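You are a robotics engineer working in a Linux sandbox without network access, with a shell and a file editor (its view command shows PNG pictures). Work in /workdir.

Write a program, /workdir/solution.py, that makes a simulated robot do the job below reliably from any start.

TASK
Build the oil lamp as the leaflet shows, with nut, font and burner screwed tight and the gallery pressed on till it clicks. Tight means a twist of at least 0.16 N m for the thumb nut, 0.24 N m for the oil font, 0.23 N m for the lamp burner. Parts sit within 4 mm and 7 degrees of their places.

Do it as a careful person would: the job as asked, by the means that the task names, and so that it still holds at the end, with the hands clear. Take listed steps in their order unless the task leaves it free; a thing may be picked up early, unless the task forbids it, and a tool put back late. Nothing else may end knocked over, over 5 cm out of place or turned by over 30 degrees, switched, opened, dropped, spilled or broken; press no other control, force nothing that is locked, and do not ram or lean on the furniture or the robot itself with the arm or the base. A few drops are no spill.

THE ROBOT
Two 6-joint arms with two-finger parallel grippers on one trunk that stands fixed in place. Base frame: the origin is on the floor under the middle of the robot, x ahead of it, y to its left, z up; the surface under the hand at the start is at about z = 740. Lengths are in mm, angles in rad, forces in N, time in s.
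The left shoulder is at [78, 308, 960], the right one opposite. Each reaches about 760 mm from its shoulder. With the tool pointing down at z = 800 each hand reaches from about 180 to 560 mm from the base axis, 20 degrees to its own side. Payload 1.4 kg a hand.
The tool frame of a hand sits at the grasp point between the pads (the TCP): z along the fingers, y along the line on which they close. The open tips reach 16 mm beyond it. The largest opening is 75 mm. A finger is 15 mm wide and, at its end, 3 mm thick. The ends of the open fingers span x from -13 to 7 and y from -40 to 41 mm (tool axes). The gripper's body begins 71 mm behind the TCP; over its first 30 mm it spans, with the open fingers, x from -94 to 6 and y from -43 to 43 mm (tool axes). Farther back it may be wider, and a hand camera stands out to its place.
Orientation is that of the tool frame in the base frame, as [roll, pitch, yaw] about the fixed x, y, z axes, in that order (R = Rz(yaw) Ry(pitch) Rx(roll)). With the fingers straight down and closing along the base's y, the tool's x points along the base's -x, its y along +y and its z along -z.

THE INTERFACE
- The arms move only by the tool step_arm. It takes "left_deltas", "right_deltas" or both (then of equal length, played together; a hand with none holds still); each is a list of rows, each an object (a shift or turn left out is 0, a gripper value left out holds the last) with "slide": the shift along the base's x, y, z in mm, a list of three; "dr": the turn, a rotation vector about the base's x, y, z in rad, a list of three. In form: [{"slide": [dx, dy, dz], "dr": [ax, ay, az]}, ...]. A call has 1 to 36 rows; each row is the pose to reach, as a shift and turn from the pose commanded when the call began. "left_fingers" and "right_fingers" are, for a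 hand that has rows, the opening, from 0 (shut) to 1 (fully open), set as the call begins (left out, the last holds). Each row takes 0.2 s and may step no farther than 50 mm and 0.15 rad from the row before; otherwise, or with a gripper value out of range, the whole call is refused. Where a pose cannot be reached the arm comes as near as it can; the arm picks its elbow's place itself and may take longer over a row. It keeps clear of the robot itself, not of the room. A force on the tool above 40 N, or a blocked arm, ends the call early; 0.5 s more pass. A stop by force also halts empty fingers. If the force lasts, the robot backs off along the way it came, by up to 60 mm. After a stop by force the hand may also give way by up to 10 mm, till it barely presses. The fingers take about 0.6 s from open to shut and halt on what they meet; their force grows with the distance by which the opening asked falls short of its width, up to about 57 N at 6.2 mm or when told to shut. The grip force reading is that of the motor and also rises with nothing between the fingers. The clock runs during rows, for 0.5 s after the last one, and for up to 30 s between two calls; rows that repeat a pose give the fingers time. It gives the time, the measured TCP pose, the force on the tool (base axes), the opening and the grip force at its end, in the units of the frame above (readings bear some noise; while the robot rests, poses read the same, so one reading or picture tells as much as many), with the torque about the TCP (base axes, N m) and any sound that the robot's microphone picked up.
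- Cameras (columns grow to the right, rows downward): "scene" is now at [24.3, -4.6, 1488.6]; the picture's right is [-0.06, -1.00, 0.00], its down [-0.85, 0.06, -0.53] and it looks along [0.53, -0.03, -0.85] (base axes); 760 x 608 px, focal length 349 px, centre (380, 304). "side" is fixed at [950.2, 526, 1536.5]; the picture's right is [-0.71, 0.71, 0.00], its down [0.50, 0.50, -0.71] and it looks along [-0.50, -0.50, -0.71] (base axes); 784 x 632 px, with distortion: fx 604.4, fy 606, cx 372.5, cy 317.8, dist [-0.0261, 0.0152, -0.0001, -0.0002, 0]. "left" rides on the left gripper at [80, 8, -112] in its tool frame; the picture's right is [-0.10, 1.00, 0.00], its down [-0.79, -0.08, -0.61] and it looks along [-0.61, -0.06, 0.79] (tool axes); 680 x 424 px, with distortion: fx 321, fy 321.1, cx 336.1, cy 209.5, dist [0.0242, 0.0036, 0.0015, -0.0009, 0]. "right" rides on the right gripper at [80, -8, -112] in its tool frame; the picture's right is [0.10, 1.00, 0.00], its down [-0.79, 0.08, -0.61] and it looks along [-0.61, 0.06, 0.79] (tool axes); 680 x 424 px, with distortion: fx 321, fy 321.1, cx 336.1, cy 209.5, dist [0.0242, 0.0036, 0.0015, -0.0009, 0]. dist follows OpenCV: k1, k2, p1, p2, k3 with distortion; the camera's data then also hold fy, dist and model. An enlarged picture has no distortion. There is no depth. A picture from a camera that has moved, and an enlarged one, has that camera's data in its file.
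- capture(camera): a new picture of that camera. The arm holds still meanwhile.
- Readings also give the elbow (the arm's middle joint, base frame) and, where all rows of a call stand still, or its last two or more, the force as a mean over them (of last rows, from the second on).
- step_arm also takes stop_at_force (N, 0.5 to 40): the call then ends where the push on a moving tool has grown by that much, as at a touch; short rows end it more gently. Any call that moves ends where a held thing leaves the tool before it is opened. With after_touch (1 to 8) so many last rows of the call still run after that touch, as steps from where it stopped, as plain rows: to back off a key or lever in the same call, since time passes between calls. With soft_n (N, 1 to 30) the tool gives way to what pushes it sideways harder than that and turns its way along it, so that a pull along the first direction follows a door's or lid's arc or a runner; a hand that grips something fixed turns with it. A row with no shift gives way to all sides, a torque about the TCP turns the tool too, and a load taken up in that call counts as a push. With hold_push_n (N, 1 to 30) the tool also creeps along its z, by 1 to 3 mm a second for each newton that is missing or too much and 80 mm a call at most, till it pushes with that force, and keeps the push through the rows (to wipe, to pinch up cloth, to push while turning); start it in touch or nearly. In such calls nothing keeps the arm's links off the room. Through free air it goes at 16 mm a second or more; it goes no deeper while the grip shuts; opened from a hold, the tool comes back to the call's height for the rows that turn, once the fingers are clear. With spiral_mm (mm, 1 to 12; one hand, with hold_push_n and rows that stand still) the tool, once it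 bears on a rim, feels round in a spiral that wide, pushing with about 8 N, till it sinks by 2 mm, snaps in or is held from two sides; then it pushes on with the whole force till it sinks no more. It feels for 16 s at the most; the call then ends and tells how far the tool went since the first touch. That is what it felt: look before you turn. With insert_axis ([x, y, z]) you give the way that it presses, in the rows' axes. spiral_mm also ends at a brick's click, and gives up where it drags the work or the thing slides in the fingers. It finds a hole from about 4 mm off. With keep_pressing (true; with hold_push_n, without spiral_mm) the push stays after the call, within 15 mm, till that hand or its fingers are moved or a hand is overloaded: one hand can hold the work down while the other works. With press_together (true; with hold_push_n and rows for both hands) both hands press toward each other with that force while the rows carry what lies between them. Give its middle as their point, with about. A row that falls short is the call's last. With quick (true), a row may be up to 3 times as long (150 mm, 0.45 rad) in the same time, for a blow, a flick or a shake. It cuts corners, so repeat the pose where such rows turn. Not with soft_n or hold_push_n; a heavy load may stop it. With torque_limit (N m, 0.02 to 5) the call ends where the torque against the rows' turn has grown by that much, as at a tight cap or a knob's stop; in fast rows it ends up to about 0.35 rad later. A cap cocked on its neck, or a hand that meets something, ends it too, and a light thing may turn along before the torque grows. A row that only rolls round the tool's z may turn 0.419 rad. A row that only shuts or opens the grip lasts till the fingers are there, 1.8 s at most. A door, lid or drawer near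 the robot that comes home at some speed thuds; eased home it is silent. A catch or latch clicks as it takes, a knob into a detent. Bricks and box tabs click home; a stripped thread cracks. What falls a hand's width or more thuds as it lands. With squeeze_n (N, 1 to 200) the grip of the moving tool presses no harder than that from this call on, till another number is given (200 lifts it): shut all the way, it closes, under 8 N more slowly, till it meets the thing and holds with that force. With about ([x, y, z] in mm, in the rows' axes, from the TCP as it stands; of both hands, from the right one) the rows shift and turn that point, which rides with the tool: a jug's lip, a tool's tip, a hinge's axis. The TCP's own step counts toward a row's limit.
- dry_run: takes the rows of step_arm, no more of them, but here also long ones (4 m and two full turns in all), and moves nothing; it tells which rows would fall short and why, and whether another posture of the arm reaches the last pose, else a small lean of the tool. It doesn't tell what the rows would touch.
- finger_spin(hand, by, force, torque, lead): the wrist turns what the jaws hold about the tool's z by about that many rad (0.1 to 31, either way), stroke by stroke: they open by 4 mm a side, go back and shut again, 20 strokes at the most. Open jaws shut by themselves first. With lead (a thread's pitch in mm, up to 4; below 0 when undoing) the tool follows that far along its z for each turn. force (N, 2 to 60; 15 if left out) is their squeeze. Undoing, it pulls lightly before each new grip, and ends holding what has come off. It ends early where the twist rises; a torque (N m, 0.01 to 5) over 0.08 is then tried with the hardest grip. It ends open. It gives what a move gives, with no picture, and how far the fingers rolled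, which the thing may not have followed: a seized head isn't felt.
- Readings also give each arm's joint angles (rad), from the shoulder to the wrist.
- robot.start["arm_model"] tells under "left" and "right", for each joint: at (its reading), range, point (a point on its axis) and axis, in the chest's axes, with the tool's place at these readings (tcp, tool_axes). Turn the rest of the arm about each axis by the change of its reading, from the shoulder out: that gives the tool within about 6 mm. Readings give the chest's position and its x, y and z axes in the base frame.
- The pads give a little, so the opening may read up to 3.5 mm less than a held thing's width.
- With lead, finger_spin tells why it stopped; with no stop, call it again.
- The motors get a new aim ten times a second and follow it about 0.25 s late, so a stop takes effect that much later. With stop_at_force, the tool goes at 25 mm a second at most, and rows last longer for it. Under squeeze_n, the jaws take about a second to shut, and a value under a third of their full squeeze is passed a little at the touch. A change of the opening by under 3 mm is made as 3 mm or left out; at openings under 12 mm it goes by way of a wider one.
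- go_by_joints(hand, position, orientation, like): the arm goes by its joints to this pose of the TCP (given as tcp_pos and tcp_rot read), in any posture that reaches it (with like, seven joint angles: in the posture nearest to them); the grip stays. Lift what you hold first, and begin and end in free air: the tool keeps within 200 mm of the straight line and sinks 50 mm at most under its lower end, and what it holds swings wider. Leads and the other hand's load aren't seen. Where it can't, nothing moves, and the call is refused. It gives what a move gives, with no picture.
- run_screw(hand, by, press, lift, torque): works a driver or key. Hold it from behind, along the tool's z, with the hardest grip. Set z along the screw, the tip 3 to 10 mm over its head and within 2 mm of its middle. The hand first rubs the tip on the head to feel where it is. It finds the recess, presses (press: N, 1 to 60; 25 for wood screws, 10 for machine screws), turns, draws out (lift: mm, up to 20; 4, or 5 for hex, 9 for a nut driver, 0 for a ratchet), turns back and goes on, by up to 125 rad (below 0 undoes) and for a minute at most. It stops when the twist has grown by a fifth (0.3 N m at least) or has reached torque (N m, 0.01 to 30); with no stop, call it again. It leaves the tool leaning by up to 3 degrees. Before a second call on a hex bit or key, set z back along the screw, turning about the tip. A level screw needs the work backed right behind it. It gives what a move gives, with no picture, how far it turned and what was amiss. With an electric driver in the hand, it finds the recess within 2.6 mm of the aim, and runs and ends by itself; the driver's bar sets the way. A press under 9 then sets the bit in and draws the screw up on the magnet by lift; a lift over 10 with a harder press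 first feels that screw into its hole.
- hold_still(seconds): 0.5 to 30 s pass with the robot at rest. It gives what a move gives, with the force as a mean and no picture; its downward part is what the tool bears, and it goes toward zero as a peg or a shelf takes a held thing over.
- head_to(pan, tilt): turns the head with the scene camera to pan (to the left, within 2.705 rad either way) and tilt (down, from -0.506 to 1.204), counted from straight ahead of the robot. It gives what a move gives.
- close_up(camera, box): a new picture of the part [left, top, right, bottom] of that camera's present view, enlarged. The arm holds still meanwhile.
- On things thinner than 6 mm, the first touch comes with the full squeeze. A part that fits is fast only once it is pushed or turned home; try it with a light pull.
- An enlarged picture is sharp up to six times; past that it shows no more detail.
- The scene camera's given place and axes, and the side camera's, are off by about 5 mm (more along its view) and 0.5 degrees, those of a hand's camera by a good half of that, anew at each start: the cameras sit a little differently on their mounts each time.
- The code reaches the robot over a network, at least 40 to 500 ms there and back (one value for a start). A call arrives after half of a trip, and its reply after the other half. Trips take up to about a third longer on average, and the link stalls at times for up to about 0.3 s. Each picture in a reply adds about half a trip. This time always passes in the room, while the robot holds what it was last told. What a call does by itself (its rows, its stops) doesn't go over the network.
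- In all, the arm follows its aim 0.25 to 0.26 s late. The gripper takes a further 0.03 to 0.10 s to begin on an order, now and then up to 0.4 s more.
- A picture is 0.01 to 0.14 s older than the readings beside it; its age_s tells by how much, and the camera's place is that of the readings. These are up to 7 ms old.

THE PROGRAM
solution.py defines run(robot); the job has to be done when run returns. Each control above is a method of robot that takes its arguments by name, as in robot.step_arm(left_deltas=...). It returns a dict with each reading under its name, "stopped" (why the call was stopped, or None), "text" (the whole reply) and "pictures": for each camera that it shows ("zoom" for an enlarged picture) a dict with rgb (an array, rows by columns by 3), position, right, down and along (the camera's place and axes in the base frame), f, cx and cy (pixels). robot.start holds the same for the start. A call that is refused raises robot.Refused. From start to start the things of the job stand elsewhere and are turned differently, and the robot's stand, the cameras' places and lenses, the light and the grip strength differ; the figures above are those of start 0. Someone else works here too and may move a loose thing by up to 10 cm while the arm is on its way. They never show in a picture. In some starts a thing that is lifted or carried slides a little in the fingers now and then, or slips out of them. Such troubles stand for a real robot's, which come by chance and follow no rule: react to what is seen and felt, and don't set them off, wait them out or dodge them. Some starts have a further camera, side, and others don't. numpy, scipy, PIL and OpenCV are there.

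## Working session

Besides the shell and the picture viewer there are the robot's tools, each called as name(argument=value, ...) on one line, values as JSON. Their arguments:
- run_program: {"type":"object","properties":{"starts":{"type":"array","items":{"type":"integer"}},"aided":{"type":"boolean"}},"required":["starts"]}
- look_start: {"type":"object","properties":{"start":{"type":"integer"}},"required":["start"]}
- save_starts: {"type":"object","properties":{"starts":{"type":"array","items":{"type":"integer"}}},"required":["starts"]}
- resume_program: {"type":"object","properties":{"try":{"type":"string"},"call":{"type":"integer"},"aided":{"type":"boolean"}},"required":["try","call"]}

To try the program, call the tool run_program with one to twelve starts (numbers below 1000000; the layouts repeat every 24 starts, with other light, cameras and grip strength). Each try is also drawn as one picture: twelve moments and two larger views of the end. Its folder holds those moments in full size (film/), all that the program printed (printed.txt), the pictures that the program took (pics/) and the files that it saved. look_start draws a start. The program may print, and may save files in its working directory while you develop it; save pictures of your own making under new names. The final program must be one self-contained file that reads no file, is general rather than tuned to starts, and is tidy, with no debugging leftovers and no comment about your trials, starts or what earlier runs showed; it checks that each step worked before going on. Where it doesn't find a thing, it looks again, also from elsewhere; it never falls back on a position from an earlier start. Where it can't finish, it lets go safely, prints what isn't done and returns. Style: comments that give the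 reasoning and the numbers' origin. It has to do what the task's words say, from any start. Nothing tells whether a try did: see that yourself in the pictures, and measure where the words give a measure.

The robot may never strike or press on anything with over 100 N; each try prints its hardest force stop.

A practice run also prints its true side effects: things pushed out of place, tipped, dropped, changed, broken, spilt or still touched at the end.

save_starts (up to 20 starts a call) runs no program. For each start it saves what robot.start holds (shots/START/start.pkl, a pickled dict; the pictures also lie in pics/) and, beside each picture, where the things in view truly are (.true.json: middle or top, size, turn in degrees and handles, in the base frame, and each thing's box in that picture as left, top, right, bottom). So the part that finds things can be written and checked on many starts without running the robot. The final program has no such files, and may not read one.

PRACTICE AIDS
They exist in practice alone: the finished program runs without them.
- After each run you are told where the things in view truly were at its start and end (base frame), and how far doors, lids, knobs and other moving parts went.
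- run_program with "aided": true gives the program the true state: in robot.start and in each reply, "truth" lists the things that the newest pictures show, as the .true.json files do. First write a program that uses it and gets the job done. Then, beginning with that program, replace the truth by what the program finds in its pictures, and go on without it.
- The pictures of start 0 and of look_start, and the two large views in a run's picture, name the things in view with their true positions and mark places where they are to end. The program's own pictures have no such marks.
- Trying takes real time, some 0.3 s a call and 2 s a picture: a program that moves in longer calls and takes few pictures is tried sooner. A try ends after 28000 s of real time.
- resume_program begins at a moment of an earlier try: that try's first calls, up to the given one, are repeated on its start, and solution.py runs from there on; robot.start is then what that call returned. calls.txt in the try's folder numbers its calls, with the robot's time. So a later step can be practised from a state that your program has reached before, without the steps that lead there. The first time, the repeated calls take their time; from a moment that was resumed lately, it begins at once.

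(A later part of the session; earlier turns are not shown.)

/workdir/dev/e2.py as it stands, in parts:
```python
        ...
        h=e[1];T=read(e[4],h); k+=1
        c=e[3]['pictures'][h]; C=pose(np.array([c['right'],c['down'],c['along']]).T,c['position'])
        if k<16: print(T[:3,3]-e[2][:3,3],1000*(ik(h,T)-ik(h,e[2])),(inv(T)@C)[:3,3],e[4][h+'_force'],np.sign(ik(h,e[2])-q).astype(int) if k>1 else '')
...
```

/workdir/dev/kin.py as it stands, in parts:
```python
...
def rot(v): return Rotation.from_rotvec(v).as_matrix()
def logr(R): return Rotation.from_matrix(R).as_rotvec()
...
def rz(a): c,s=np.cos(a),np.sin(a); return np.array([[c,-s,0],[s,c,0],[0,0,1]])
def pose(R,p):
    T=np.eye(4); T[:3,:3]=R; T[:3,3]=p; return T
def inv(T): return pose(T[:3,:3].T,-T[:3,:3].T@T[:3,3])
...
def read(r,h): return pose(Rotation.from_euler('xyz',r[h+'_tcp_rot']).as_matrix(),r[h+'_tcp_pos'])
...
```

View /workdir/pics/a.png

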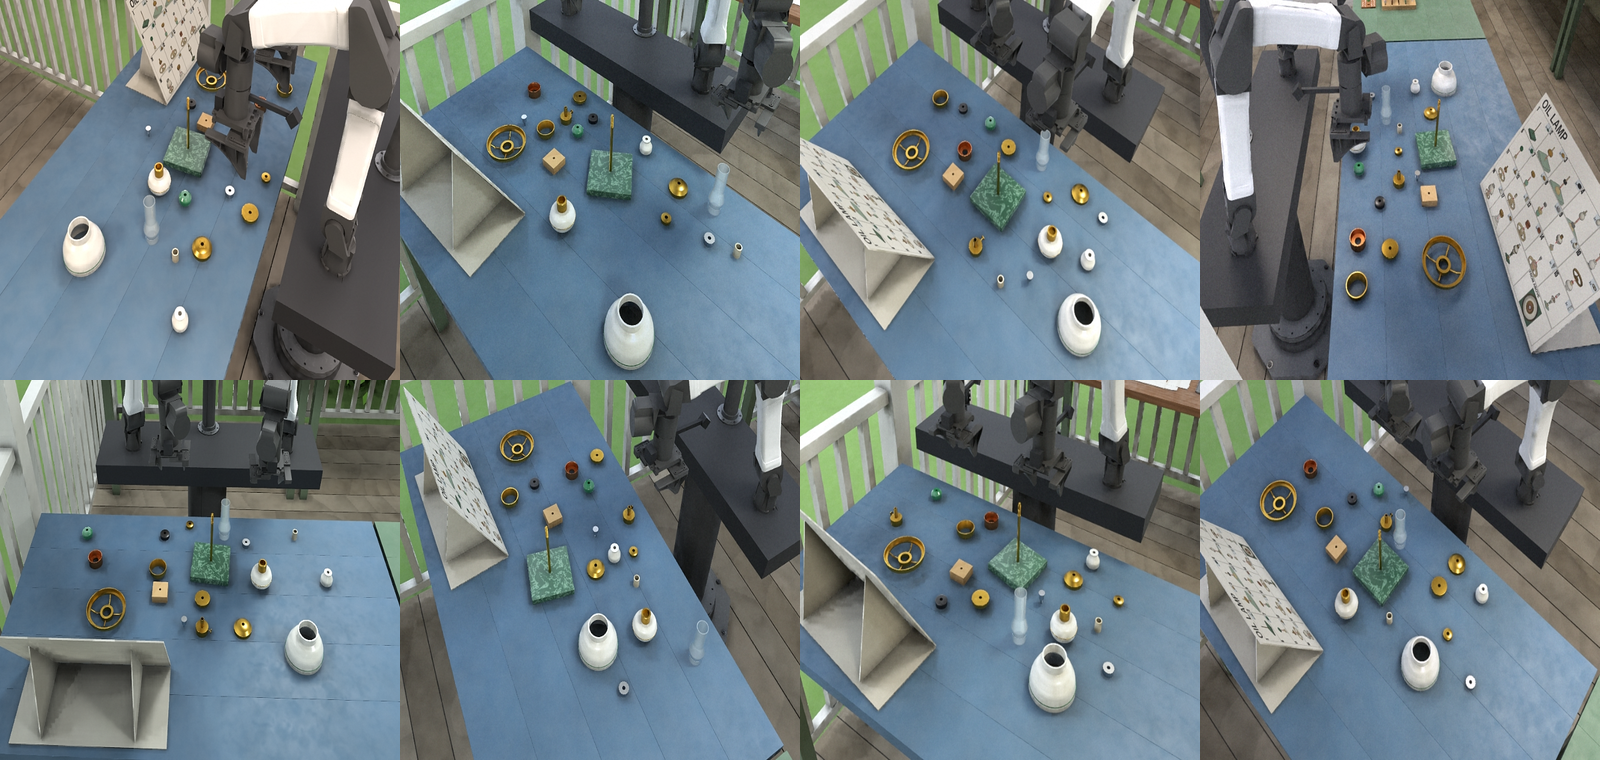

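```bash
cd /workdir; cat > dev/vis.py <<'EOF'
import numpy as np, cv2
from kin import *
cv2.setNumThreads(1)
def unit(v): return v/np.maximum(np.linalg.norm(v,axis=-1,keepdims=True),1e-9)
def apply(T,X): return X@T[:3,:3].T+T[:3,3]

class Turned:
    """outline: (r,z) counter-clockwise; a third entry 0 marks a smooth corner"""
    def __init__(s,outline):
        s.outline=outline
        s.p=np.array([v[:2] for v in outline],float); s.sharp=np.array([len(v)<3 or v[2]>0 for v in outline])&(s.p[:,0]>0.01)
        s.d=np.roll(s.p,-1,0)-s.p; s.n=unit(np.c_[s.d[:,1],-s.d[:,0]]); s.vn=unit(s.n+np.roll(s.n,1,0))
        s.real=s.p[:,0]+s.d[:,0]/2>0.01
        s.radius=s.p[:,0].max(); s.height=s.p[:,1].max()
    def edges(s,eye,step):
        X,Tn,Nn,tag=[],[],[],[]
        rho,az=np.hypot(eye[0],eye[1]),np.arctan2(eye[1],eye[0])
        for i,(r,z) in enumerate(s.p):
            if r>0.01:
                n=max(12,int(2*np.pi*r/step)); a=az+(np.arange(n)+0.5)*2*np.pi/n
                toward=np.c_[rho*np.cos(a-az)-r,np.full(n,eye[2]-z)]
                f0,f1=toward@s.n[i-1]>0,toward@s.n[i]>0
                a=a[(f0|f1) if s.sharp[i] else (f0!=f1)]
                c,sn=np.cos(a),np.sin(a); o=np.ones(len(a))
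                X.append(np.c_[r*c,r*sn,z*o]); Tn.append(np.c_[-sn,c,0*o]); Nn.append(np.c_[s.vn[i,0]*c,s.vn[i,0]*sn,s.vn[i,1]*o]); tag.append(i*o)
            nr,nz=s.n[i]
            if s.real[i] and abs(nr)*rho>1e-6:
                k=(nr*r-nz*(eye[2]-z))/(nr*rho)
                if abs(k)<1:
                    n=max(1,int(round(np.linalg.norm(s.d[i])/step))); t=(np.arange(n)+0.5)/n; q=s.p[i]+t[:,None]*s.d[i]; o=np.ones((n,1)); u=unit(s.d[i])
                    for a in (az+np.arccos(k),az-np.arccos(k)):
                        c,sn=np.cos(a),np.sin(a)
                        X.append(np.c_[q[:,0]*c,q[:,0]*sn,q[:,1]]); Tn.append(o*[u[0]*c,u[0]*sn,u[1]]); Nn.append(o*[nr*c,nr*sn,nz]); tag.append(i+t)
        return np.vstack(X),np.vstack(Tn),np.vstack(Nn),np.concatenate(tag)
    def hides(s,X,eye):
        D=eye-X; p,d,n=s.p[s.real],s.d[s.real],s.n[s.real]
        A=(D[:,0]**2+D[:,1]**2)[:,None]; B=(X[:,0]*D[:,0]+X[:,1]*D[:,1])[:,None]; C=(X[:,0]**2+X[:,1]**2)[:,None]
        e=(n*p).sum(1)-n[:,1]*X[:,2:]; g=-n[:,1]*D[:,2:]; m=n[:,0]**2
        a,b,c=m*A-g*g,m*B-e*g,m*C-e*e
        disc=np.where(m<1e-9,0,b*b-a*c); root=np.sqrt(np.abs(disc)); a=np.where(np.abs(a)<1e-9,1e-9,a); hit=np.zeros(len(X),bool)
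        for t in ((-b+root)/a,(-b-root)/a):
            r=np.sqrt(np.abs(A*t*t+2*B*t+C))-p[:,0]; z=X[:,2:]+t*D[:,2:]-p[:,1]
            along=(r*d[:,0]+z*d[:,1])/(d*d).sum(1)
            hit|=((disc>=0)&(t>0)&(t<1)&(along>=0)&(along<=1)&(np.abs(r*n[:,0]+z*n[:,1])<0.05)).any(1)
        return hit

class Hull:
    def __init__(s,points):
        from scipy.spatial import ConvexHull
        s.v=np.array(points,float); h=ConvexHull(s.v); s.eq=h.equations
        s.lines=[]
        for i,tri in enumerate(h.simplices):
            for k,j in enumerate(h.neighbors[i]):
                if j>i and s.eq[i,:3]@s.eq[j,:3]<0.95: s.lines.append((s.v[tri[k-1]],s.v[tri[k-2]],unit(s.eq[i,:3]+s.eq[j,:3])))
        s.radius=np.hypot(s.v[:,0],s.v[:,1]).max(); s.height=s.v[:,2].max()
    def edges(s,eye,step):
        X,Tn,Nn,tag=[],[],[],[]
        for i,(a,b,nn) in enumerate(s.lines):
            n=max(1,int(np.linalg.norm(b-a)/step)); t=(np.arange(n)[:,None]+0.5)/n
            X.append(a+t*(b-a)); Tn.append(0*t+unit(b-a)); Nn.append(0*t+nn); tag.append(np.full(n,-1.))
        return np.vstack(X),np.vstack(Tn),np.vstack(Nn),np.concatenate(tag)
    def hides(s,X,eye):
        out=X@s.eq[:,:3].T+s.eq[:,3]; rate=(eye-X)@s.eq[:,:3].T; rate=np.where(np.abs(rate)<1e-9,1e-9,rate); t=-out/rate
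        return np.where(rate<0,t,0).max(1).clip(0)<np.where(rate>0,t,1).min(1).clip(None,1)
def box(sx,sy,z0,z1): return Hull([[x*sx/2,y*sy/2,z] for x in(-1,1) for y in(-1,1) for z in(z0,z1)])

class View:
    def __init__(s,pic):
        s.T=pose(Rotation.from_matrix(np.array([pic['right'],pic['down'],pic['along']]).T).as_matrix(),pic['position'])
        s.f=pic['f']; s.fy=pic.get('fy',s.f); s.c=np.array([pic['cx'],pic['cy']])-0.5; rgb=np.ascontiguousarray(pic['rgb'])
        if 'dist' in pic:
            K=np.array([[s.f,0,s.c[0]],[0,s.fy,s.c[1]],[0,0,1]]); rgb=cv2.undistort(rgb,K,np.array(pic['dist'],float))
        s.rgb=rgb; s.size=np.array(rgb.shape[1::-1]); s._g=None
    def project(s,Xc): return Xc[...,:2]/np.maximum(Xc[...,2:],1)*[s.f,s.fy]+s.c
    def ray(s,uv): 
        d=(np.asarray(uv,float)-s.c)/[s.f,s.fy]; return np.concatenate([d,np.ones(d.shape[:-1]+(1,))],-1)
    @property
    def grad(s):
        if s._g is None:
            im=cv2.GaussianBlur(np.log(s.rgb.astype(np.float32)+40),(0,0),0.9)
            s._g=[cv2.Sobel(im,-1,1,0,scale=1/8),cv2.Sobel(im,-1,0,1,scale=1/8)]
            s.noise=max(float(np.median(np.linalg.norm(s._g[0][::3,::3],axis=2))),0.002)
        return s._g

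def outline(view,pieces,T,others=(),spacing=4.0,most=400):
    """pieces: [(shape,pose in the thing's frame)], T: thing in camera frame; others: [(shape, pose in camera frame)]"""
    Xs,Ts,Ns,tags=[],[],[],[]
    step=spacing*max(np.linalg.norm(T[:3,3]),60)/view.f
    for k,(sh,P) in enumerate(pieces):
        X,t,n,tag=sh.edges(inv(T@P)[:3,3],step); Xs.append(apply(P,X)); Ts.append(t@P[:3,:3].T); Ns.append(n@P[:3,:3].T); tags.append(np.c_[np.full(len(X),k),tag])
    X,t,n,tag=map(np.vstack,(Xs,Ts,Ns,tags))
    Xc=apply(T,X); uv=view.project(Xc); keep=(Xc[:,2]>20)&(uv>4).all(1)&(uv<view.size-5).all(1)
    idx=np.flatnonzero(keep); idx=idx[::len(idx)//(2*most)+1]
    for sh,P in [(sh,T@P) for sh,P in pieces]+list(others):
        if len(idx):
            Q=inv(P); idx=idx[~sh.hides(apply(Q@T,X[idx]+0.15*n[idx]),Q[:3,3])]
    X,t,tag,uv=X[idx],t[idx],tag[idx],uv[idx]
    d=unit(view.project(apply(T,X+0.05*t))-uv)
    return X,uv,np.c_[d[:,1],-d[:,0]],tag

def strength(view,uv,nrm,offs):
    P=(uv[:,None]+offs[None,:,None]*nrm[:,None]).astype(np.float32)
    gx,gy=[cv2.remap(g,P[...,0],P[...,1],cv2.INTER_LINEAR,borderMode=cv2.BORDER_CONSTANT) for g in view.grad]
    nx,ny=nrm[:,0,None,None],nrm[:,1,None,None]
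    across=np.linalg.norm(gx*nx+gy*ny,axis=2); along=np.linalg.norm(gy*nx-gx*ny,axis=2)
    return across/view.noise,along/view.noise

def find_edges(view,uv,nrm,reach):
    offs=np.arange(-np.ceil(reach)-1,np.ceil(reach)+1.1); g,al=strength(view,uv,nrm,offs)
    l,m,r=g[:,:-2],g[:,1:-1],g[:,2:]
    peak=(m>l)&(m>=r)&(m>2.2)&(al[:,1:-1]<0.45*m+0.7)
    at=offs[1:-1]+0.5*(l-r)/np.minimum(l-2*m+r,-1e-6)
    w=np.where(peak,m/(m+4),0)
    return np.where(peak,at,0),w

def jac(view,T,X,nrm):
    """edge offset per twist (rotation about, shift of the thing's origin, camera axes)"""
    Xc=apply(T,X); iz=1/Xc[:,2:]; a=nrm*[view.f,view.fy]*iz; g=np.c_[a,-(a*Xc[:,:2]*iz).sum(1)]
    return np.c_[np.cross(Xc-T[:3,3],g),g]
def nudge(T,x): return pose(rot(x[:3])@T[:3,:3],T[:3,3]+x[3:])
def twist(T,T0): return np.r_[logr(T[:3,:3]@T0[:3,:3].T),T[:3,3]-T0[:3,3]]

def shift_search(view,uv,nrm,reach,blur=1.0):
    """score of the outline for every shift within reach px"""
    reach=int(reach); lo=np.floor(uv.min(0)).astype(int)-reach-1; hi=np.ceil(uv.max(0)).astype(int)+reach+2
    def crop(g):
        o=np.zeros((hi[1]-lo[1],hi[0]-lo[0],3),np.float32); a=np.maximum(lo,0); b=np.minimum(hi,view.size)
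        o[a[1]-lo[1]:b[1]-lo[1],a[0]-lo[0]:b[0]-lo[0]]=g[a[1]:b[1],a[0]:b[0]]; return o/view.noise
    gx,gy=map(crop,view.grad); xx,xy,yy=(gx*gx).sum(2),(gx*gy).sum(2),(gy*gy).sum(2); tot=xx+yy
    bins=np.round(np.arctan2(nrm[:,1],nrm[:,0])/np.pi*12).astype(int)%12; S=np.zeros((2*reach+1,)*2,np.float32); q=np.round(uv).astype(int)-lo-reach
    for b in np.unique(bins):
        c,s=np.cos(b*np.pi/12),np.sin(b*np.pi/12); m=((c*c*xx+2*c*s*xy+s*s*yy)/(tot+9))**4
        m=cv2.GaussianBlur(m.astype(np.float32),(0,0),blur)
        for x,y in q[bins==b]: S+=m[y:y+2*reach+1,x:x+2*reach+1]
    return S/len(uv)

def draw(view,items,scale=2,crop=None):
    im=cv2.resize(view.rgb,None,fx=scale,fy=scale,interpolation=cv2.INTER_CUBIC)
    for uv,col in items:
        for u in uv: cv2.circle(im,tuple(np.round(((u+0.5)*scale-0.5)*16).astype(int).tolist()),12,col,-1,cv2.LINE_AA,4)
    return im
EOF
cat > dev/parts.py <<'EOF'
from vis import *
I=np.eye(4)
O={
'dome':[(4.6,0),(28,0),(28,7),(20,15,0),(11,20,0),(4.6,20)],
'black':[(4.6,0),(17,0),(17,14),(4.6,14)],
'stem':[(4.6,0),(13,0),(20,10,0),(20,18,0),(12,32),(14,38),(4.6,38)],
'ring':[(4.6,0),(14,0),(14,12),(4.6,12)],
'bead':[(4.6,0),(12,0),(19,7,0),(19,17,0),(12,24,0),(4.6,24)],
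'cup':[(4.6,0),(14,0),(25,6),(25,14.5),(4.6,14.5)],
'nut':[(4,0),(14,0),(14,12),(4,12)],
'font':[(0,0),(14,0),(30,12,0),(36,26,0),(32,40,0),(18,52,0),(14,52),(14,72),(10.5,72),(10.5,56),(0,56)],
'burner':[(0,0),(20,0),(20,17),(6,17),(6,41),(4.5,41),(4.5,20),(0,20)],
'wick':[(7,0),(9,0),(9,24),(7,24)],
'spreader':[(0,0),(3,0),(3,14),(7,14),(7,26),(9,26),(9,28),(0,28)],
'chimney':[(18,0),(20,0),(20,14,0),(23,24,0),(23,36,0),(17,58,0),(17,112),(15,112),(15,58,0),(18,14,0)],
'shade':[(54,0),(57,0),(57,10,0),(52,34,0),(42,52,0),(27,63),(27,76),(24,76),(24,60),(54,10,0)],
'crown':[(26,0),(28,0),(29.5,19),(27,19)],
'gallery':[(10,0),(24,0),(24,22),(21.5,22),(21.5,8),(10,8)],
}
PARTS={k:[(Turned(v),I)] for k,v in O.items()}
PARTS['holder']=[(Turned([(14.5,0),(20,0),(20,8),(14.5,8)]),I),(Turned([(52,14),(63,14),(63,26),(60,26),(60,17),(52,17)]),I)]
PARTS['base']=[(box(130,130,0,20),I),(Turned([(0,20),(4,20),(4,165),(2,168),(0,168)]),I)]
NAME={'lamp base':'base','foot dome':'dome','black ring':'black','lamp stem':'stem','brass ring':'ring','glass bead':'bead','brass cup':'cup','shade holder':'holder','round wick':'wick','flame spreader':'spreader','glass chimney':'chimney','lamp shade':'shade','shade crown':'crown','thumb nut':'nut','oil font':'font','lamp burner':'burner'}
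def truth(r):
    return {NAME[t['name']]:pose(rz(np.radians(t['yaw'])),[t['centre'][0],t['centre'][1],t['foot_top_z'][0]]) for t in r['truth'] if t['name'] in NAME}
def loadpic(f):
    import json; from PIL import Image
    p=json.load(open(f[:-4]+'.json')); p['rgb']=np.array(Image.open(f).convert('RGB')); return p
def save(name,ims,cols,w=None,h=None):
    from PIL import Image
    w=w or max(i.shape[1] for i in ims); h=h or max(i.shape[0] for i in ims)
    o=Image.new('RGB',(w*cols,h*((len(ims)+cols-1)//cols)))
    for k,i in enumerate(ims):
        s=min(w/i.shape[1],h/i.shape[0]); o.paste(Image.fromarray(i).resize((int(i.shape[1]*s),int(i.shape[0]*s)),Image.LANCZOS),((k%cols)*w,(k//cols)*h))
    o.save('/workdir/pics/'+name+'.png')
def cropdraw(v,uv,size=300,pad=8,col=(255,0,0)):
    c=(uv.min(0)+uv.max(0))/2; r=(uv.max(0)-uv.min(0)).max()/2+pad; s=size/(2*r)
    M=np.array([[s,0,size/2-s*c[0]],[0,s,size/2-s*c[1]]]); im=cv2.warpAffine(v.rgb,M,(size,size),flags=cv2.INTER_CUBIC)
    for u in uv@M[:,:2].T+M[:,2]: cv2.circle(im,tuple(np.round(u*16).astype(int).tolist()),11,col,-1,cv2.LINE_AA,4)
    return im
EOF
cat > dev/e3.py <<'EOF'
import sys,pickle,glob,json,time; sys.path.insert(0,'/workdir/dev')
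from parts import *
T=truth({'truth':json.load(open('/workdir/shots/0/pics/000_scene.true.json'))['things']}); T['gallery']=pose(np.eye(3),[325,-120,740])
ims=[]
for f,(n,P) in zip(sorted(glob.glob('/workdir/runs/004_start0/pics/*zoom.png')),T.items()):
    v=View(loadpic(f)); t0=time.time(); X,uv,nr,tag=outline(v,PARTS[n],inv(v.T)@P); t1=time.time()
    S=shift_search(v,uv,nr,60); y,x=np.unravel_index(S.argmax(),S.shape); print(n,len(uv),S.max().round(2),x-60,y-60,round(t1-t0,3),round(time.time()-t1,3),v.noise)
    ims.append(cropdraw(v,uv+[x-60,y-60]))
save('a',ims,5)
EOF
python3 dev/e3.py
```

```text
base 323 0.66 7 16 0.001 0.052 0.0052003939636051655
dome 167 0.81 -1 19 0.001 0.018 0.0042456756345927715
black 144 0.64 9 21 0.001 0.012 0.004319847095757723
stem 145 0.68 -1 17 0.001 0.013 0.003933929838240147
ring 118 0.76 4 26 0.001 0.014 0.0044306013733148575
bead 119 0.73 13 22 0.001 0.014 0.004694518633186817
cup 175 0.81 15 13 0.001 0.015 0.004426838364452124
holder 560 0.63 12 9 0.002 0.027 0.004994006361812353
wick 99 0.8 3 18 0.001 0.012 0.004868241026997566
spreader 77 0.53 6 11 0.001 0.01 0.005076712928712368
chimney 310 0.28 1 23 0.002 0.023 0.004011285025626421
shade 487 0.54 3 17 0.002 0.027 0.004520688205957413
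crown 321 0.73 21 12 0.001 0.018 0.00444741640239954
nut 107 0.61 1 23 0.001 0.012 0.004453888162970543
font 313 0.68 7 19 0.002 0.019 0.0047709206119179726
burner 201 0.76 1 8 0.001 0.014 0.004947790410369635
gallery 369 0.61 24 48 0.001 0.016 0.004454595968127251
```

View /workdir/pics/a.png

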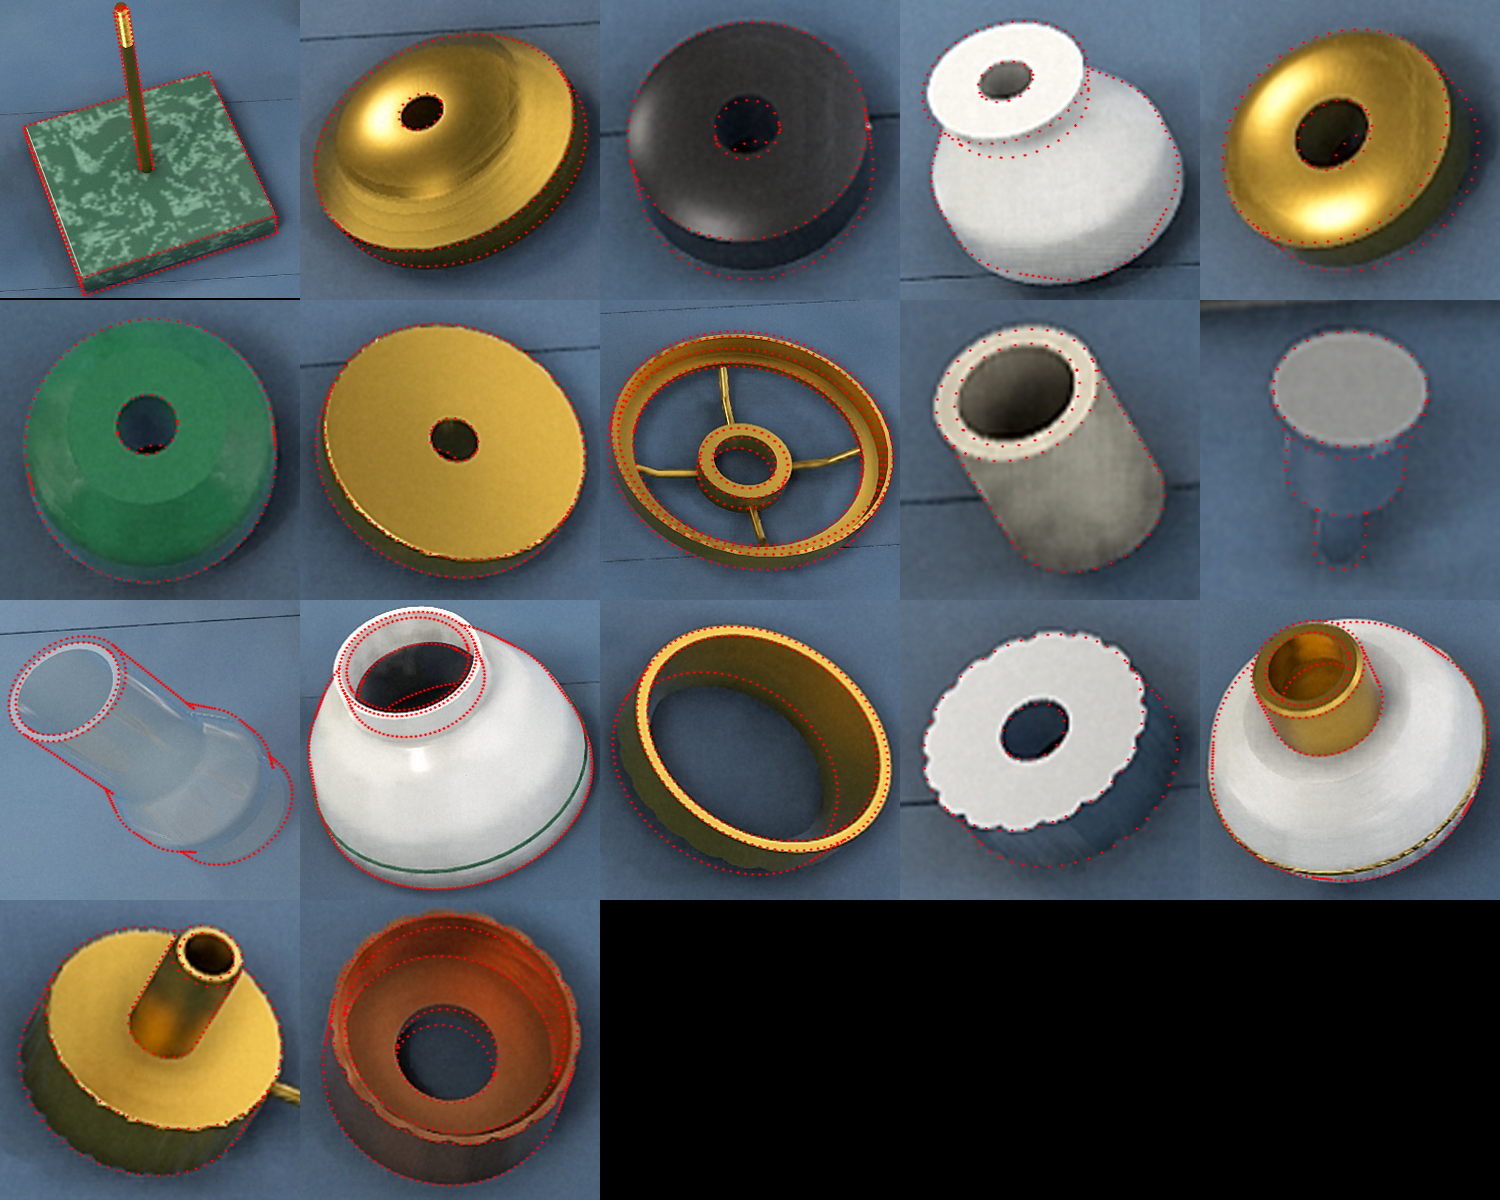

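```bash
cd /workdir; cat >> dev/parts.py <<'EOF'

def finger_mask(v):
    return None
def locate_camera(v,things,T0,srot=0.05,spos=8.,rng=np.random.default_rng(0),mask=None):
    """offline: camera pose from known things"""
    items=[]
    for n,P in things.items():
        if n in('chimney','spreader'): continue
        Tc=inv(T0)@P
        if Tc[2,3]<60: continue
        c=v.project(apply(Tc,np.array([0,0,10.])))
        if (c<0).any() or (c>v.size).any(): continue
        X,uv,nr,tag=outline(v,PARTS[n],Tc,most=60)
        if len(uv)<15: continue
        R=int(v.f*(3*srot+3*spos/Tc[2,3])*0.7)+5
        S=shift_search(v,uv,nr,R,1.5); S=np.maximum(S-np.median(S)-0.08,0)**2
        items.append((X.mean(0),P,S,R,v.project(apply(Tc,X.mean(0)))))
    if len(items)<3: return None
    sig=np.r_[[srot]*3,[spos]*3]; H=rng.normal(size=(20000,6))*sig
    for it,(k,sc) in enumerate(((17,.25),(9,.12),(5,.06),(3,.03),(1,.01))):
        Rs=Rotation.from_rotvec(H[:,:3]).as_matrix()@T0[:3,:3]; ps=T0[:3,3]+H[:,3:]; tot=-0.002*((H/sig)**2).sum(1)
        for x,P,S,R,u0 in items:
            Sd=cv2.dilate(S,np.ones((k,k),np.uint8)); u=v.project(np.einsum('nij,ni->nj',Rs,apply(P,x)-ps))-u0+R
            u=np.round(u).astype(int); g=((u>=0)&(u<=2*R)).all(1); tot[g]+=Sd[u[g,1],u[g,0]]
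        top=H[np.argsort(-tot)[:100]]; H=np.r_[top,np.repeat(top,80,0)+rng.normal(size=(8000,6))*sig*sc]
    T=nudge(T0,top[0])
    for reach in (4,3,2,1.5,1.2,1,1):
        A=[];b=[];N=0;cnt=0
        for n,P in things.items():
            if n in('chimney',): continue
            Tc=inv(T)@P
            if Tc[2,3]<60: continue
            X,uv,nr,tag=outline(v,PARTS[n],Tc,most=100,spacing=3)
            if mask is not None and len(uv): g=~mask[np.round(uv[:,1]).astype(int),np.round(uv[:,0]).astype(int)]; X,uv,nr=X[g],uv[g],nr[g]
            if len(uv)<10: continue
            at,w=find_edges(v,uv,nr,2*reach); w=w*np.exp(-0.5*(at/reach)**2); k=w.argmax(1); i=np.arange(len(k)); at,w=at[i,k],w[i,k]
            Xc=apply(Tc,X); g=jac(v,Tc,X,nr)[:,3:]; gw=g@T[:3,:3].T; Xw=apply(P,X)-T[:3,3]
            J=-np.c_[np.cross(Xw,gw),gw]; ww=np.sqrt(w/max(1,len(w)/40))
            A.append(J*ww[:,None]); b.append(at*ww); cnt+=(w>0.3).mean()>0.5
        A=np.vstack(A); b=np.concatenate(b); Hs=A.T@A+np.diag(1/sig**2); T=nudge(T,np.linalg.solve(Hs,A.T@b))
    return T,Hs,cnt
EOF
cat > dev/e4.py <<'EOF'
import sys,pickle,glob,json,time; sys.path.insert(0,'/workdir/dev')
from parts import *
out={}
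for st in (0,4):
    log=pickle.load(open(f'/workdir/runs/005_start{st}/log.pkl','rb'))
    TT=truth({'truth':json.load(open(f'/workdir/shots/{st}/pics/000_scene.true.json'))['things']})
    for e in log: 
        if e[0]=='cal': TT.update(truth(e[3]))
    for h in SIDE:
        es=[e for e in log if e[0]=='cal' and e[1]==h]; vs=[View(e[3]['pictures'][h]) for e in es]
        m=np.percentile([v.rgb.max(2) for v in vs],85,axis=0)<120; m=cv2.dilate(m.astype(np.uint8),np.ones((7,7),np.uint8))>0
        L=[]
        for e,v in zip(es,vs):
            r=locate_camera(v,TT,v.T,mask=m)
            if r is None: continue
            T,H,cnt=r; sd=np.sqrt(np.diag(np.linalg.inv(H))); x=twist(T,v.T)
            L.append((v.T,T,H,cnt,e[2],e[4]))
            if st==0 and h=='left' and len(L)<14: print(cnt,np.degrees(x[:3]),x[3:],np.degrees(sd[:3]).max().round(2),sd[3:].max().round(1))
        out[st,h]=L
pickle.dump(out,open('/workdir/dev/cal1.pkl','wb'))
EOF
time python3 dev/e4.py
cat > dev/e5.py <<'EOF'
import sys,pickle; sys.path.insert(0,'/workdir/dev')
from parts import *
from scipy.optimize import least_squares
out=pickle.load(open('/workdir/dev/cal1.pkl','rb'))
def mount(h,L):
    Ms=[inv(read(l[5],h))@l[0] for l in L]
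    return pose(Rotation.from_matrix([M[:3,:3] for M in Ms]).mean().as_matrix(),np.mean([M[:3,3] for M in Ms],0))
for (st,h),L in out.items():
    M=mount(h,L); L=[l for l in L if l[3]>=4]
    Q=np.array([ik(h,l[0]@inv(M)) for l in L]); 
    def model(x,q):
        return fk(h,q+x[:6])@M@pose(rot(x[6:9]),x[9:12])
    def res(x): return np.r_[np.concatenate([twist(l[1],model(x,q))*[200,200,200,1,1,1] for l,q in zip(L,Q)]),x[6:9]/0.005,x[9:12]/3]
    o=least_squares(res,np.zeros(12),loss='soft_l1'); r=o.fun[:-6].reshape(-1,6)
    print(st,h,len(L),'off deg',np.degrees(o.x[:6]),'cam',np.degrees(o.x[6:9]),o.x[9:],'\n   med res deg',np.degrees(np.median(np.abs(r[:,:3]),0)/200),np.median(np.abs(r[:,3:]),0))
    print('  mount',M[:3,3],M[:3,:3].T.round(4).tolist())
    if st==0 and h=='left':
        Mt=M@pose(rot(o.x[6:9]),o.x[9:12])
        for l,q in zip(L,Q): print(np.degrees(q).round(0),np.degrees(ik(h,l[1]@inv(Mt))-q-o.x[:6]).round(1),np.sign(ik(h,l[4])-q).astype(int))
EOF
python3 dev/e5.py
```

```text
8 [-2.02 -1.09  3.09] [-13.63   3.46  -2.32] 0.12 1.0
5 [-1.65 -1.76  2.95] [-13.33  -3.94  -4.38] 0.14 1.2
9 [-1.32 -4.06  2.92] [-11.79  -2.7   -8.07] 0.13 1.0
7 [-1.46 -0.81  2.97] [-4.77 -7.81  0.65] 0.12 0.7
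8 [-1.11 -2.28  2.84] [-0.89 -3.32 -2.1 ] 0.11 0.9
6 [-2.21 -2.2   3.36] [-13.22  -5.5   -5.6 ] 0.11 0.6
12 [-1.03 -2.18  3.08] [-12.99  -0.32  -0.96] 0.08 0.6
5 [-1.85 -4.16  2.87] [1.1  4.92 2.45] 0.21 1.2
8 [-2.68 -2.18  3.3 ] [-15.54   5.66  -2.55] 0.08 0.5
9 [-0.17 -2.95  3.21] [-15.68   0.69  -0.19] 0.13 0.9
8 [-0.17 -1.67  2.71] [-2.24 -4.15 -3.43] 0.1 0.5
7 [-0.92 -1.58  3.16] [-13.43  -4.25  -2.98] 0.13 0.9
7 [-1.92 -3.84  2.71] [1.43 2.05 2.23] 0.15 1.0
0 left 36 off deg [-0.07 -2.88  3.6  -3.62 -0.37 -3.47] cam [ 0.1  -0.43 -0.19] [-0.97  2.42 -0.16] 
   med res deg [0.17 0.18 0.12] [1.01 2.5  2.96]
  mount [  79.85    7.72 -111.02] [[-0.0989, 0.9951, -0.0004], [-0.7872, -0.0785, -0.6117], [-0.6087, -0.0601, 0.7911]]
[-36.  12.  91.  52.   3.  87.] [-0.5  0.6 -0.  -0.4 -0.3 -0.4] [-1 -1  1 -1 -1  1]
[-28.  27.  60.  78.  -0.  51.] [-0.5 -0.5  2.1 -1.5 -0.2 -0.2] [ 1  1  1 -1 -1 -1]
[ -1. -12. 114.  58. -21.  47.] [ 1.1 -0.3 -0.5  0.   0.7  1.1] [ 1 -1  1 -1 -1 -1]
[-31.  18.  81.  61.  20. -36.] [-0.6  0.4 -0.1 -0.  -0.6 -0.5] [-1  1  1 -1  1 -1]
[  9. -16. 119.  55.  10.  -8.] [ 1.2  0.6 -1.4  1.2  0.6  1.1] [ 1  1 -1 -1 -1  1]
[-43.  13.  92.  69.  -9.  10.] [-0.8  0.2 -0.1  0.2 -0.5 -0.9] [-1  1 -1  1 -1  1]
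[ 4. 29. 63. 63.  2. 87.] [ 0.4  0.   1.1 -0.9  0.3  0.3] [ 1  1 -1 -1  1  1]
[ -7.  21.  86.  59. -13. -79.] [ 1.  -0.7  1.8 -1.7  1.   0.9] [-1 -1  1 -1 -1  1]
[-36. -19. 131.  42. -12.  89.] [-0.7  0.1 -1.1  0.9 -0.6 -0.7] [-1 -1  1 -1 -1  1]
[-4. 22. 77. 76. -6. 87.] [ 0.3 -0.4  1.3 -1.1  0.1  0.4] [ 1  1 -1 -1  1 -1]
[  6.  14. 102.  57.  24. -30.] [ 0.2  0.3  0.2 -0.4 -0.1  0.5] [ 1 -1  1 -1  1 -1]
[-31.  10.  90.  72.  14.  27.] [-0.7 -0.4  0.7 -0.5 -0.7 -0.7] [-1 -1  1 -1 -1  1]
[ -8. -20. 128.  49.  -9. -76.] [ 0.9 -0.4 -0.6  0.6  0.6  0.9] [ 1 -1  1 -1 -1  1]
[-24.  -9. 119.  52. -11. -51.] [-0.1  0.2 -0.9  0.8 -0.1 -0.2] [-1  1 -1  1 -1  1]
[-28.   5.  96.  59.   8. -92.] [-0.9  0.2 -0.  -0.1 -1.  -0.8] [-1  1 -1  1  1  1]
[ -14.  -24.  129.   45.   -6. -100.] [ 0.5 -0.8 -0.8  1.2  0.6  0.6] [ 1 -1  1 -1  1  1]
[-13. -25. 131.  44.   1. -83.] [ 0.4 -0.3 -1.1  1.3  0.2  0.3] [ 1 -1  1 -1  1  1]
[ -1.   4. 112.  37.  13.  90.] [ 0.5  0.4 -0.6  0.4  0.3  0.4] [ 1 -1  1 -1  1  1]
[-10.   2.  98.  66.  -4.  13.] [ 0.4 -0.4  0.5 -0.3  0.1  0.2] [-1 -1 -1  1 -1 -1]
[-17.   7.  90.  81. -10.  57.] [ 0.  -0.7  1.2 -0.8 -0.2 -0.1] [-1 -1  1 -1 -1  1]
[-33.   7.  94.  64.  -1.   8.] [-0.5  0.4 -0.4  0.2 -0.6 -0.5] [-1 -1  1 -1 -1 -1]
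[ -2. -17. 122.  56.   3. -90.] [ 0.9 -0.7  0.1  0.2  0.3  1.2] [ 1 -1  1 -1  1 -1]
[-26.  -8. 112.  58.  -8.  29.] [-0.2 -0.2 -0.5  0.5 -0.3 -0.3] [-1 -1  1 -1 -1  1]
[ 13.   3. 110.  35.  14. 104.] [ 0.7  1.  -1.3  0.6  0.5  0.5] [ 1  1 -1 -1  1  1]
[-11. -15. 119.  56. -10. -84.] [ 0.9 -0.7 -0.1  0.3  0.5  0.9] [-1 -1  1  1 -1 -1]
[ -6.  35.  59.  80.  21. 103.] [-0.2 -0.4  2.  -1.3 -0.3 -0.1] [-1  1  1 -1  1  1]
[-17.  -7. 106.  65.  24. -78.] [-0.9 -0.2 -0.3  0.2 -1.  -1. ] [-1 -1  1 -1  1 -1]
[-22.  18.  80.  82. -10. -20.] [ 0.  -0.2  0.8 -0.6 -0.1 -0.1] [-1 -1  1 -1 -1  1]
[-10. -11. 122.  54.   7. -67.] [ 0.3 -0.1 -0.7  0.8  0.1  0.5] [ 1 -1  1 -1  1 -1]
[  9.  15.  95.  44.  22. -49.] [ 0.3 -0.2  1.1 -1.   0.3  0.2] [ 1  1 -1 -1  1  1]
[ 17. -15. 119.  54.  27. -57.] [ 1.9  0.6 -1.1  1.3  1.3  1.8] [ 1 -1  1  1  1  1]
[-23. -20. 127.  48.  -3. -83.] [-0.3 -0.3 -0.9  1.1 -0.3 -0.3] [-1  1 -1  1 -1 -1]
[-20.  22.  70.  81.   9.  11.] [-0.4 -0.8  1.8 -1.1 -0.4 -0.2] [ 1  1 -1 -1  1  1]
[-0. 36. 57. 74. -2. 75.] [ 0.2 -0.7  2.6 -1.8  0.2  0.3] [ 1 -1  1 -1 -1  1]
[-16.  -0. 100.  68.   5.   3.] [-0.1 -0.4  0.3 -0.1 -0.5 -0.2] [-1 -1  1 -1  1 -1]
[ 19.   2. 107.  55.  14. -67.] [ 0.6  0.5 -0.4  0.1  0.1  0.7] [ 1  1  1  1  1 -1]
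0 right 32 off deg [ 0.74  1.02 -1.45  1.67  2.45 -1.15] cam [-0.07 -0.13 -0.13] [ 1.38  0.63 -1.7 ] 
   med res deg [0.26 0.18 0.1 ] [1.05 1.42 1.23]
  mount [  80.15   -7.64 -111.15] [[0.0959, 0.9954, -0.0003], [-0.7873, 0.0757, -0.6119], [-0.6091, 0.0589, 0.7909]]
4 left 36 off deg [-0.89  1.31 -1.65  2.09 -2.71  0.58] cam [ 0.15 -0.01  0.04] [-3.    0.56  2.11] 
   med res deg [0.33 0.11 0.14] [1.01 1.41 0.99]
  mount [  80.19    7.63 -111.17] [[-0.0967, 0.9953, -0.0], [-0.7866, -0.0765, -0.6127], [-0.6098, -0.0592, 0.7903]]
4 right 26 off deg [-1.49  1.17 -1.22  2.52 -3.22 -3.87] cam [-0.22 -0.1  -0.03] [-2.52  3.06  4.96] 
   med res deg [0.23 0.22 0.15] [1.61 1.01 2.1 ]
  mount [  80.13   -7.76 -110.72] [[0.099, 0.9951, 0.001], [-0.7864, 0.0789, -0.6127], [-0.6097, 0.0599, 0.7903]]
real	0m29.598s
user	0m29.126s
sys	0m0.607s
```

```bash
cd /workdir; cat > dev/e5.py <<'EOF'
import sys,pickle; sys.path.insert(0,'/workdir/dev')
from parts import *
from scipy.optimize import least_squares
out=pickle.load(open('/workdir/dev/cal1.pkl','rb'))
def mount(h,L):
    Ms=[inv(read(l[5],h))@l[0] for l in L]
    return pose(Rotation.from_matrix([M[:3,:3] for M in Ms]).mean().as_matrix(),np.mean([M[:3,3] for M in Ms],0))
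def grav(h,q):
    T,P,A=fk(h,q,True); coms=[(1,(P[1]+P[2])/2,1.2),(2,(P[2]+P[3])/2,0.9),(3,(P[3]+P[4])/2,0.45),(4,P[4],0.4),(5,apply(T,np.array([-30,0,-110.])),0.8)]
    return np.array([sum(np.cross(c-P[j],[0,0,-9.81*m])@A[j] for k,c,m in coms if k>=j)/1000 for j in range(6)])
for use in (['gain'],['gain','grav'],['gain','back'],['gain','quad'],['gain','grav','back'],['gain','grav','back','quad'],['gain','grav','back','len']):
  print(use)
  for (st,h),L in out.items():
    M=mount(h,L); L=[l for l in L if l[3]>=4]
    Q=np.array([ik(h,l[0]@inv(M)) for l in L]); qm=Q.mean(0)
    F={'gain':Q-qm,'quad':(Q-qm)**2,'grav':np.array([grav(h,q) for q in Q]),'back':np.clip(np.array([ik(h,l[4])-q for l,q in zip(L,Q)])/0.002,-1,1)}
    Ws=[np.linalg.cholesky(np.linalg.inv(np.linalg.inv(l[2])+np.diag([1e-3]*3+[0.3]*3)**2)).T for l in L]
    us=[u for u in use if u!='len']
    def res(x):
        dq=x[:6]+sum(F[u]*x[12+6*i:18+6*i] for i,u in enumerate(us)); r=[]
        for l,q,W in zip(L,Q+dq,Ws):
            T,P,A=fk(h,q,True)
            if 'len' in use: T[:3,3]+=x[-6:-3]+x[-3]*unit(P[2]-P[1])+x[-2]*unit(P[3]-P[2])+x[-1]*unit(P[4]-P[3])
            r.append(W@twist(l[1],T@M@pose(rot(x[6:9]),x[9:12])))
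        return np.r_[np.concatenate(r),x[6:9]/0.005,x[9:12]/3,x[12:]/1]
    o=least_squares(res,np.zeros(12+6*len(use)),loss='soft_l1'); r=o.fun[:6*len(L)]
    print('  ',st,h,'rms',np.median(np.abs(r)).round(2),'cost',round(o.cost),*([np.degrees(o.x[:6]).round(1)]+[(o.x[12+6*i:18+6*i]*(57.3 if u in('back','grav') else 1 if u=='len' else 100)).round(2) for i,u in enumerate(use)]))
EOF
time python3 dev/e5.py
```

```text
['gain']
   0 left rms 1.67 cost 296 [-0.1 -3.   3.  -2.9 -0.5 -3.4] [ 0.47  3.06  0.41 -0.24 -0.6  -0.03]
   0 right rms 1.36 cost 285 [ 0.8  1.  -1.2  1.3  2.5 -1.2] [-0.9  -0.69 -0.37 -0.87 -0.9  -0.02]
   4 left rms 1.37 cost 312 [-0.9  1.4 -1.6  1.9 -2.7  0.6] [-1.58 -1.33 -0.46 -0.7  -0.32  0.01]
   4 right rms 1.57 cost 259 [-1.6  1.7 -1.1  2.  -3.4 -3.9] [-1.3  -2.03 -1.36 -1.29  0.36  0.03]
['gain', 'grav']
   0 left rms 1.41 cost 272 [-0.1 -7.8 10.7 -3.8 -0.4 -3.4] [ 0.5  -7.72  1.04  1.71  0.82  0.22] [ 0.    0.82 -1.38  1.95  1.8   3.99]
   0 right rms 1.17 cost 255 [ 0.7 -4.   0.5  0.8  2.5 -1.2] [-0.93 -8.68  0.56  1.48  1.19 -0.11] [-0.    0.69 -0.29  1.13  2.93 -2.6 ]
   4 left rms 1.35 cost 305 [-0.9  3.2 -5.4  2.1 -2.7  0.6] [-1.58  3.01 -0.54 -0.77 -0.55 -0.13] [-0.   -0.31  0.68 -0.48 -0.45 -3.  ]
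   4 right rms 1.52 cost 237 [-1.7  2.4 -6.   1.8 -3.3 -4. ] [-1.21  0.94 -0.65  0.94  2.95 -0.17] [ 0.   -0.14  0.87  0.53  3.97 -3.53]
['gain', 'back']
   0 left rms 1.46 cost 273 [-0.  -2.9  3.  -2.9 -0.4 -3.3] [ 1.07  2.85  0.15 -0.42 -0.13 -0.  ] [-0.15 -0.01  0.02 -0.01 -0.09 -0.05]
   0 right rms 1.23 cost 267 [ 0.7  1.1 -1.2  1.4  2.5 -1.2] [-0.64 -0.43 -0.33 -1.01 -0.82 -0.06] [-0.11 -0.07 -0.02  0.03 -0.05  0.02]
   4 left rms 1.44 cost 299 [-0.9  1.4 -1.6  1.9 -2.7  0.5] [-1.34 -1.3  -0.42 -0.56  0.31  0.07] [-0.1   0.01  0.01  0.02 -0.13 -0.05]
   4 right rms 1.55 cost 249 [-1.6  1.7 -1.2  2.1 -3.4 -3.9] [-1.03 -2.06 -1.34 -1.1   0.34 -0.05] [-0.09 -0.06 -0.08 -0.07 -0.04  0.05]
['gain', 'quad']
   0 left rms 1.46 cost 282 [-0.  -2.9  3.  -2.9 -0.5 -3.5] [ 0.6   3.13  0.41 -0.34 -0.68 -0.1 ] [-1.12 -1.36  1.02 -0.98 -0.35  0.17]
   0 right rms 1.27 cost 273 [ 0.8  1.1 -1.2  1.4  2.4 -1.2] [-0.79 -0.63 -0.39 -1.05 -0.63 -0.  ] [-0.23 -1.27  0.61 -2.33  2.63  0.01]
   4 left rms 1.26 cost 306 [-0.9  1.4 -1.7  2.  -2.7  0.6] [-1.61 -1.23 -0.44 -0.77 -0.36  0.02] [ 0.48 -0.52  0.47 -0.06  1.79 -0.09]
   4 right rms 1.49 cost 250 [-1.6  1.6 -1.1  2.1 -3.4 -3.9] [-1.25 -1.83 -1.33 -1.3   0.29  0.05] [ 0.19 -0.05 -0.17 -2.28  1.73 -0.07]
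['gain', 'grav', 'back']
   0 left rms 1.33 cost 253 [-0.  -8.1 10.9 -3.9 -0.4 -3.4] [ 1.13 -8.64  0.88  1.71  1.35  0.12] [ 0.    0.87 -1.41  1.98  1.91  2.11] [-0.15  0.    0.03  0.02 -0.07 -0.03]
   0 right rms 1.16 cost 243 [ 0.7 -3.  -0.3  0.9  2.5 -1.2] [-0.7  -6.89  0.47  1.19  1.01 -0.14] [ 0.    0.56 -0.16  0.99  2.56 -2.35] [-0.09 -0.04 -0.02  0.03 -0.05  0.01]
   4 left rms 1.36 cost 291 [-0.9  3.3 -5.8  2.1 -2.7  0.6] [-1.27  3.26 -0.53 -0.6   0.31 -0.06] [ 0.   -0.32  0.76 -0.45  0.01 -3.01] [-0.1  -0.    0.01  0.01 -0.14 -0.06]
   4 right rms 1.39 cost 230 [-1.6  1.7 -5.1  1.7 -3.3 -3.9] [-1.03 -0.45 -0.57  1.26  2.68 -0.14] [ 0.   -0.04  0.71  0.67  3.5  -2.27] [-0.07 -0.04 -0.09 -0.07 -0.03  0.02]
['gain', 'grav', 'back', 'quad']
   0 left rms 1.23 cost 243 [-0.1 -8.8 11.5 -3.8 -0.5 -3.5] [  1.18 -10.3    0.75   1.25   1.21   0.07] [-0.    0.99 -1.51  1.78  1.79  2.28] [-0.14 -0.02  0.01  0.02 -0.07 -0.04] [-0.32  0.16  0.51 -0.42 -0.16  0.13]
   0 right rms 1.07 cost 235 [ 0.7 -1.6 -2.2  1.1  2.4 -1.3] [-0.58 -4.38  0.46  0.94  1.11 -0.12] [-0.    0.37  0.16  0.69  2.57 -2.48] [-0.09 -0.04 -0.02  0.04 -0.04  0.01] [-0.84 -1.21  0.82 -0.78  1.65  0.04]
   4 left rms 1.23 cost 282 [-0.9  4.  -7.5  2.3 -2.7  0.7] [-1.41  4.99 -0.59 -0.78  0.25 -0.05] [ 0.   -0.44  1.05 -0.64  0.4  -3.15] [-0.12 -0.01  0.02  0.02 -0.11 -0.04] [ 0.87 -1.35  0.57  0.06  1.19 -0.15]
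   4 right rms 1.33 cost 226 [-1.6  4.  -7.1  1.7 -3.3 -4. ] [-1.02  3.92 -0.4   2.01  2.58 -0.16] [ 0.   -0.35  1.07  0.77  3.43 -2.39] [-0.08 -0.05 -0.12 -0.07 -0.02  0.  ] [ 0.17 -0.22 -0.82  0.34  0.22  0.04]
['gain', 'grav', 'back', 'len']
   0 left rms 0.83 cost 135 [-0.3 -2.9  1.6 -2.7 -0.6 -3.6] [ 0.19 -3.06  0.29  0.17  0.1   0.06] [-0.    0.32 -0.18  0.39  0.94  1.22] [-0.12 -0.01  0.02  0.02 -0.02 -0.04] [-7.37  3.02 -0.05 -0.44 -1.64  0.28]
   0 right rms 0.99 cost 218 [ 0.5 -3.6  1.1  0.6  2.5 -1.4] [-0.18 -6.35 -0.15  0.7   1.72 -0.08] [ 0.    0.51 -0.22  1.06  3.44 -1.66] [-0.09 -0.04 -0.02  0.02 -0.03 -0.03] [ 3.03  3.38 -0.26  0.91 -0.87  0.69]
   4 left rms 0.92 cost 164 [-0.9 -2.7  3.8  0.7 -2.6  0.5] [-0.33 -5.1   0.25  1.07  0.93  0.05] [-0.    0.43 -0.53  0.92  1.36 -0.69] [-0.1  -0.02  0.02  0.01 -0.12 -0.08] [ 9.54 -1.43  0.24  0.27 -1.   -1.22]
   4 right rms 0.89 cost 153 [-1.2 -4.   3.9  1.3 -3.3 -3.6] [ 0.28 -5.6   0.14  1.34  1.76  0.2 ] [-0.    0.51 -0.5   1.48  2.82  1.59] [-0.12 -0.   -0.06 -0.06 -0.04 -0.02] [10.91  1.34  0.03  0.06  0.26 -0.05]
real	0m55.841s
user	0m55.821s
sys	0m0.075s
```

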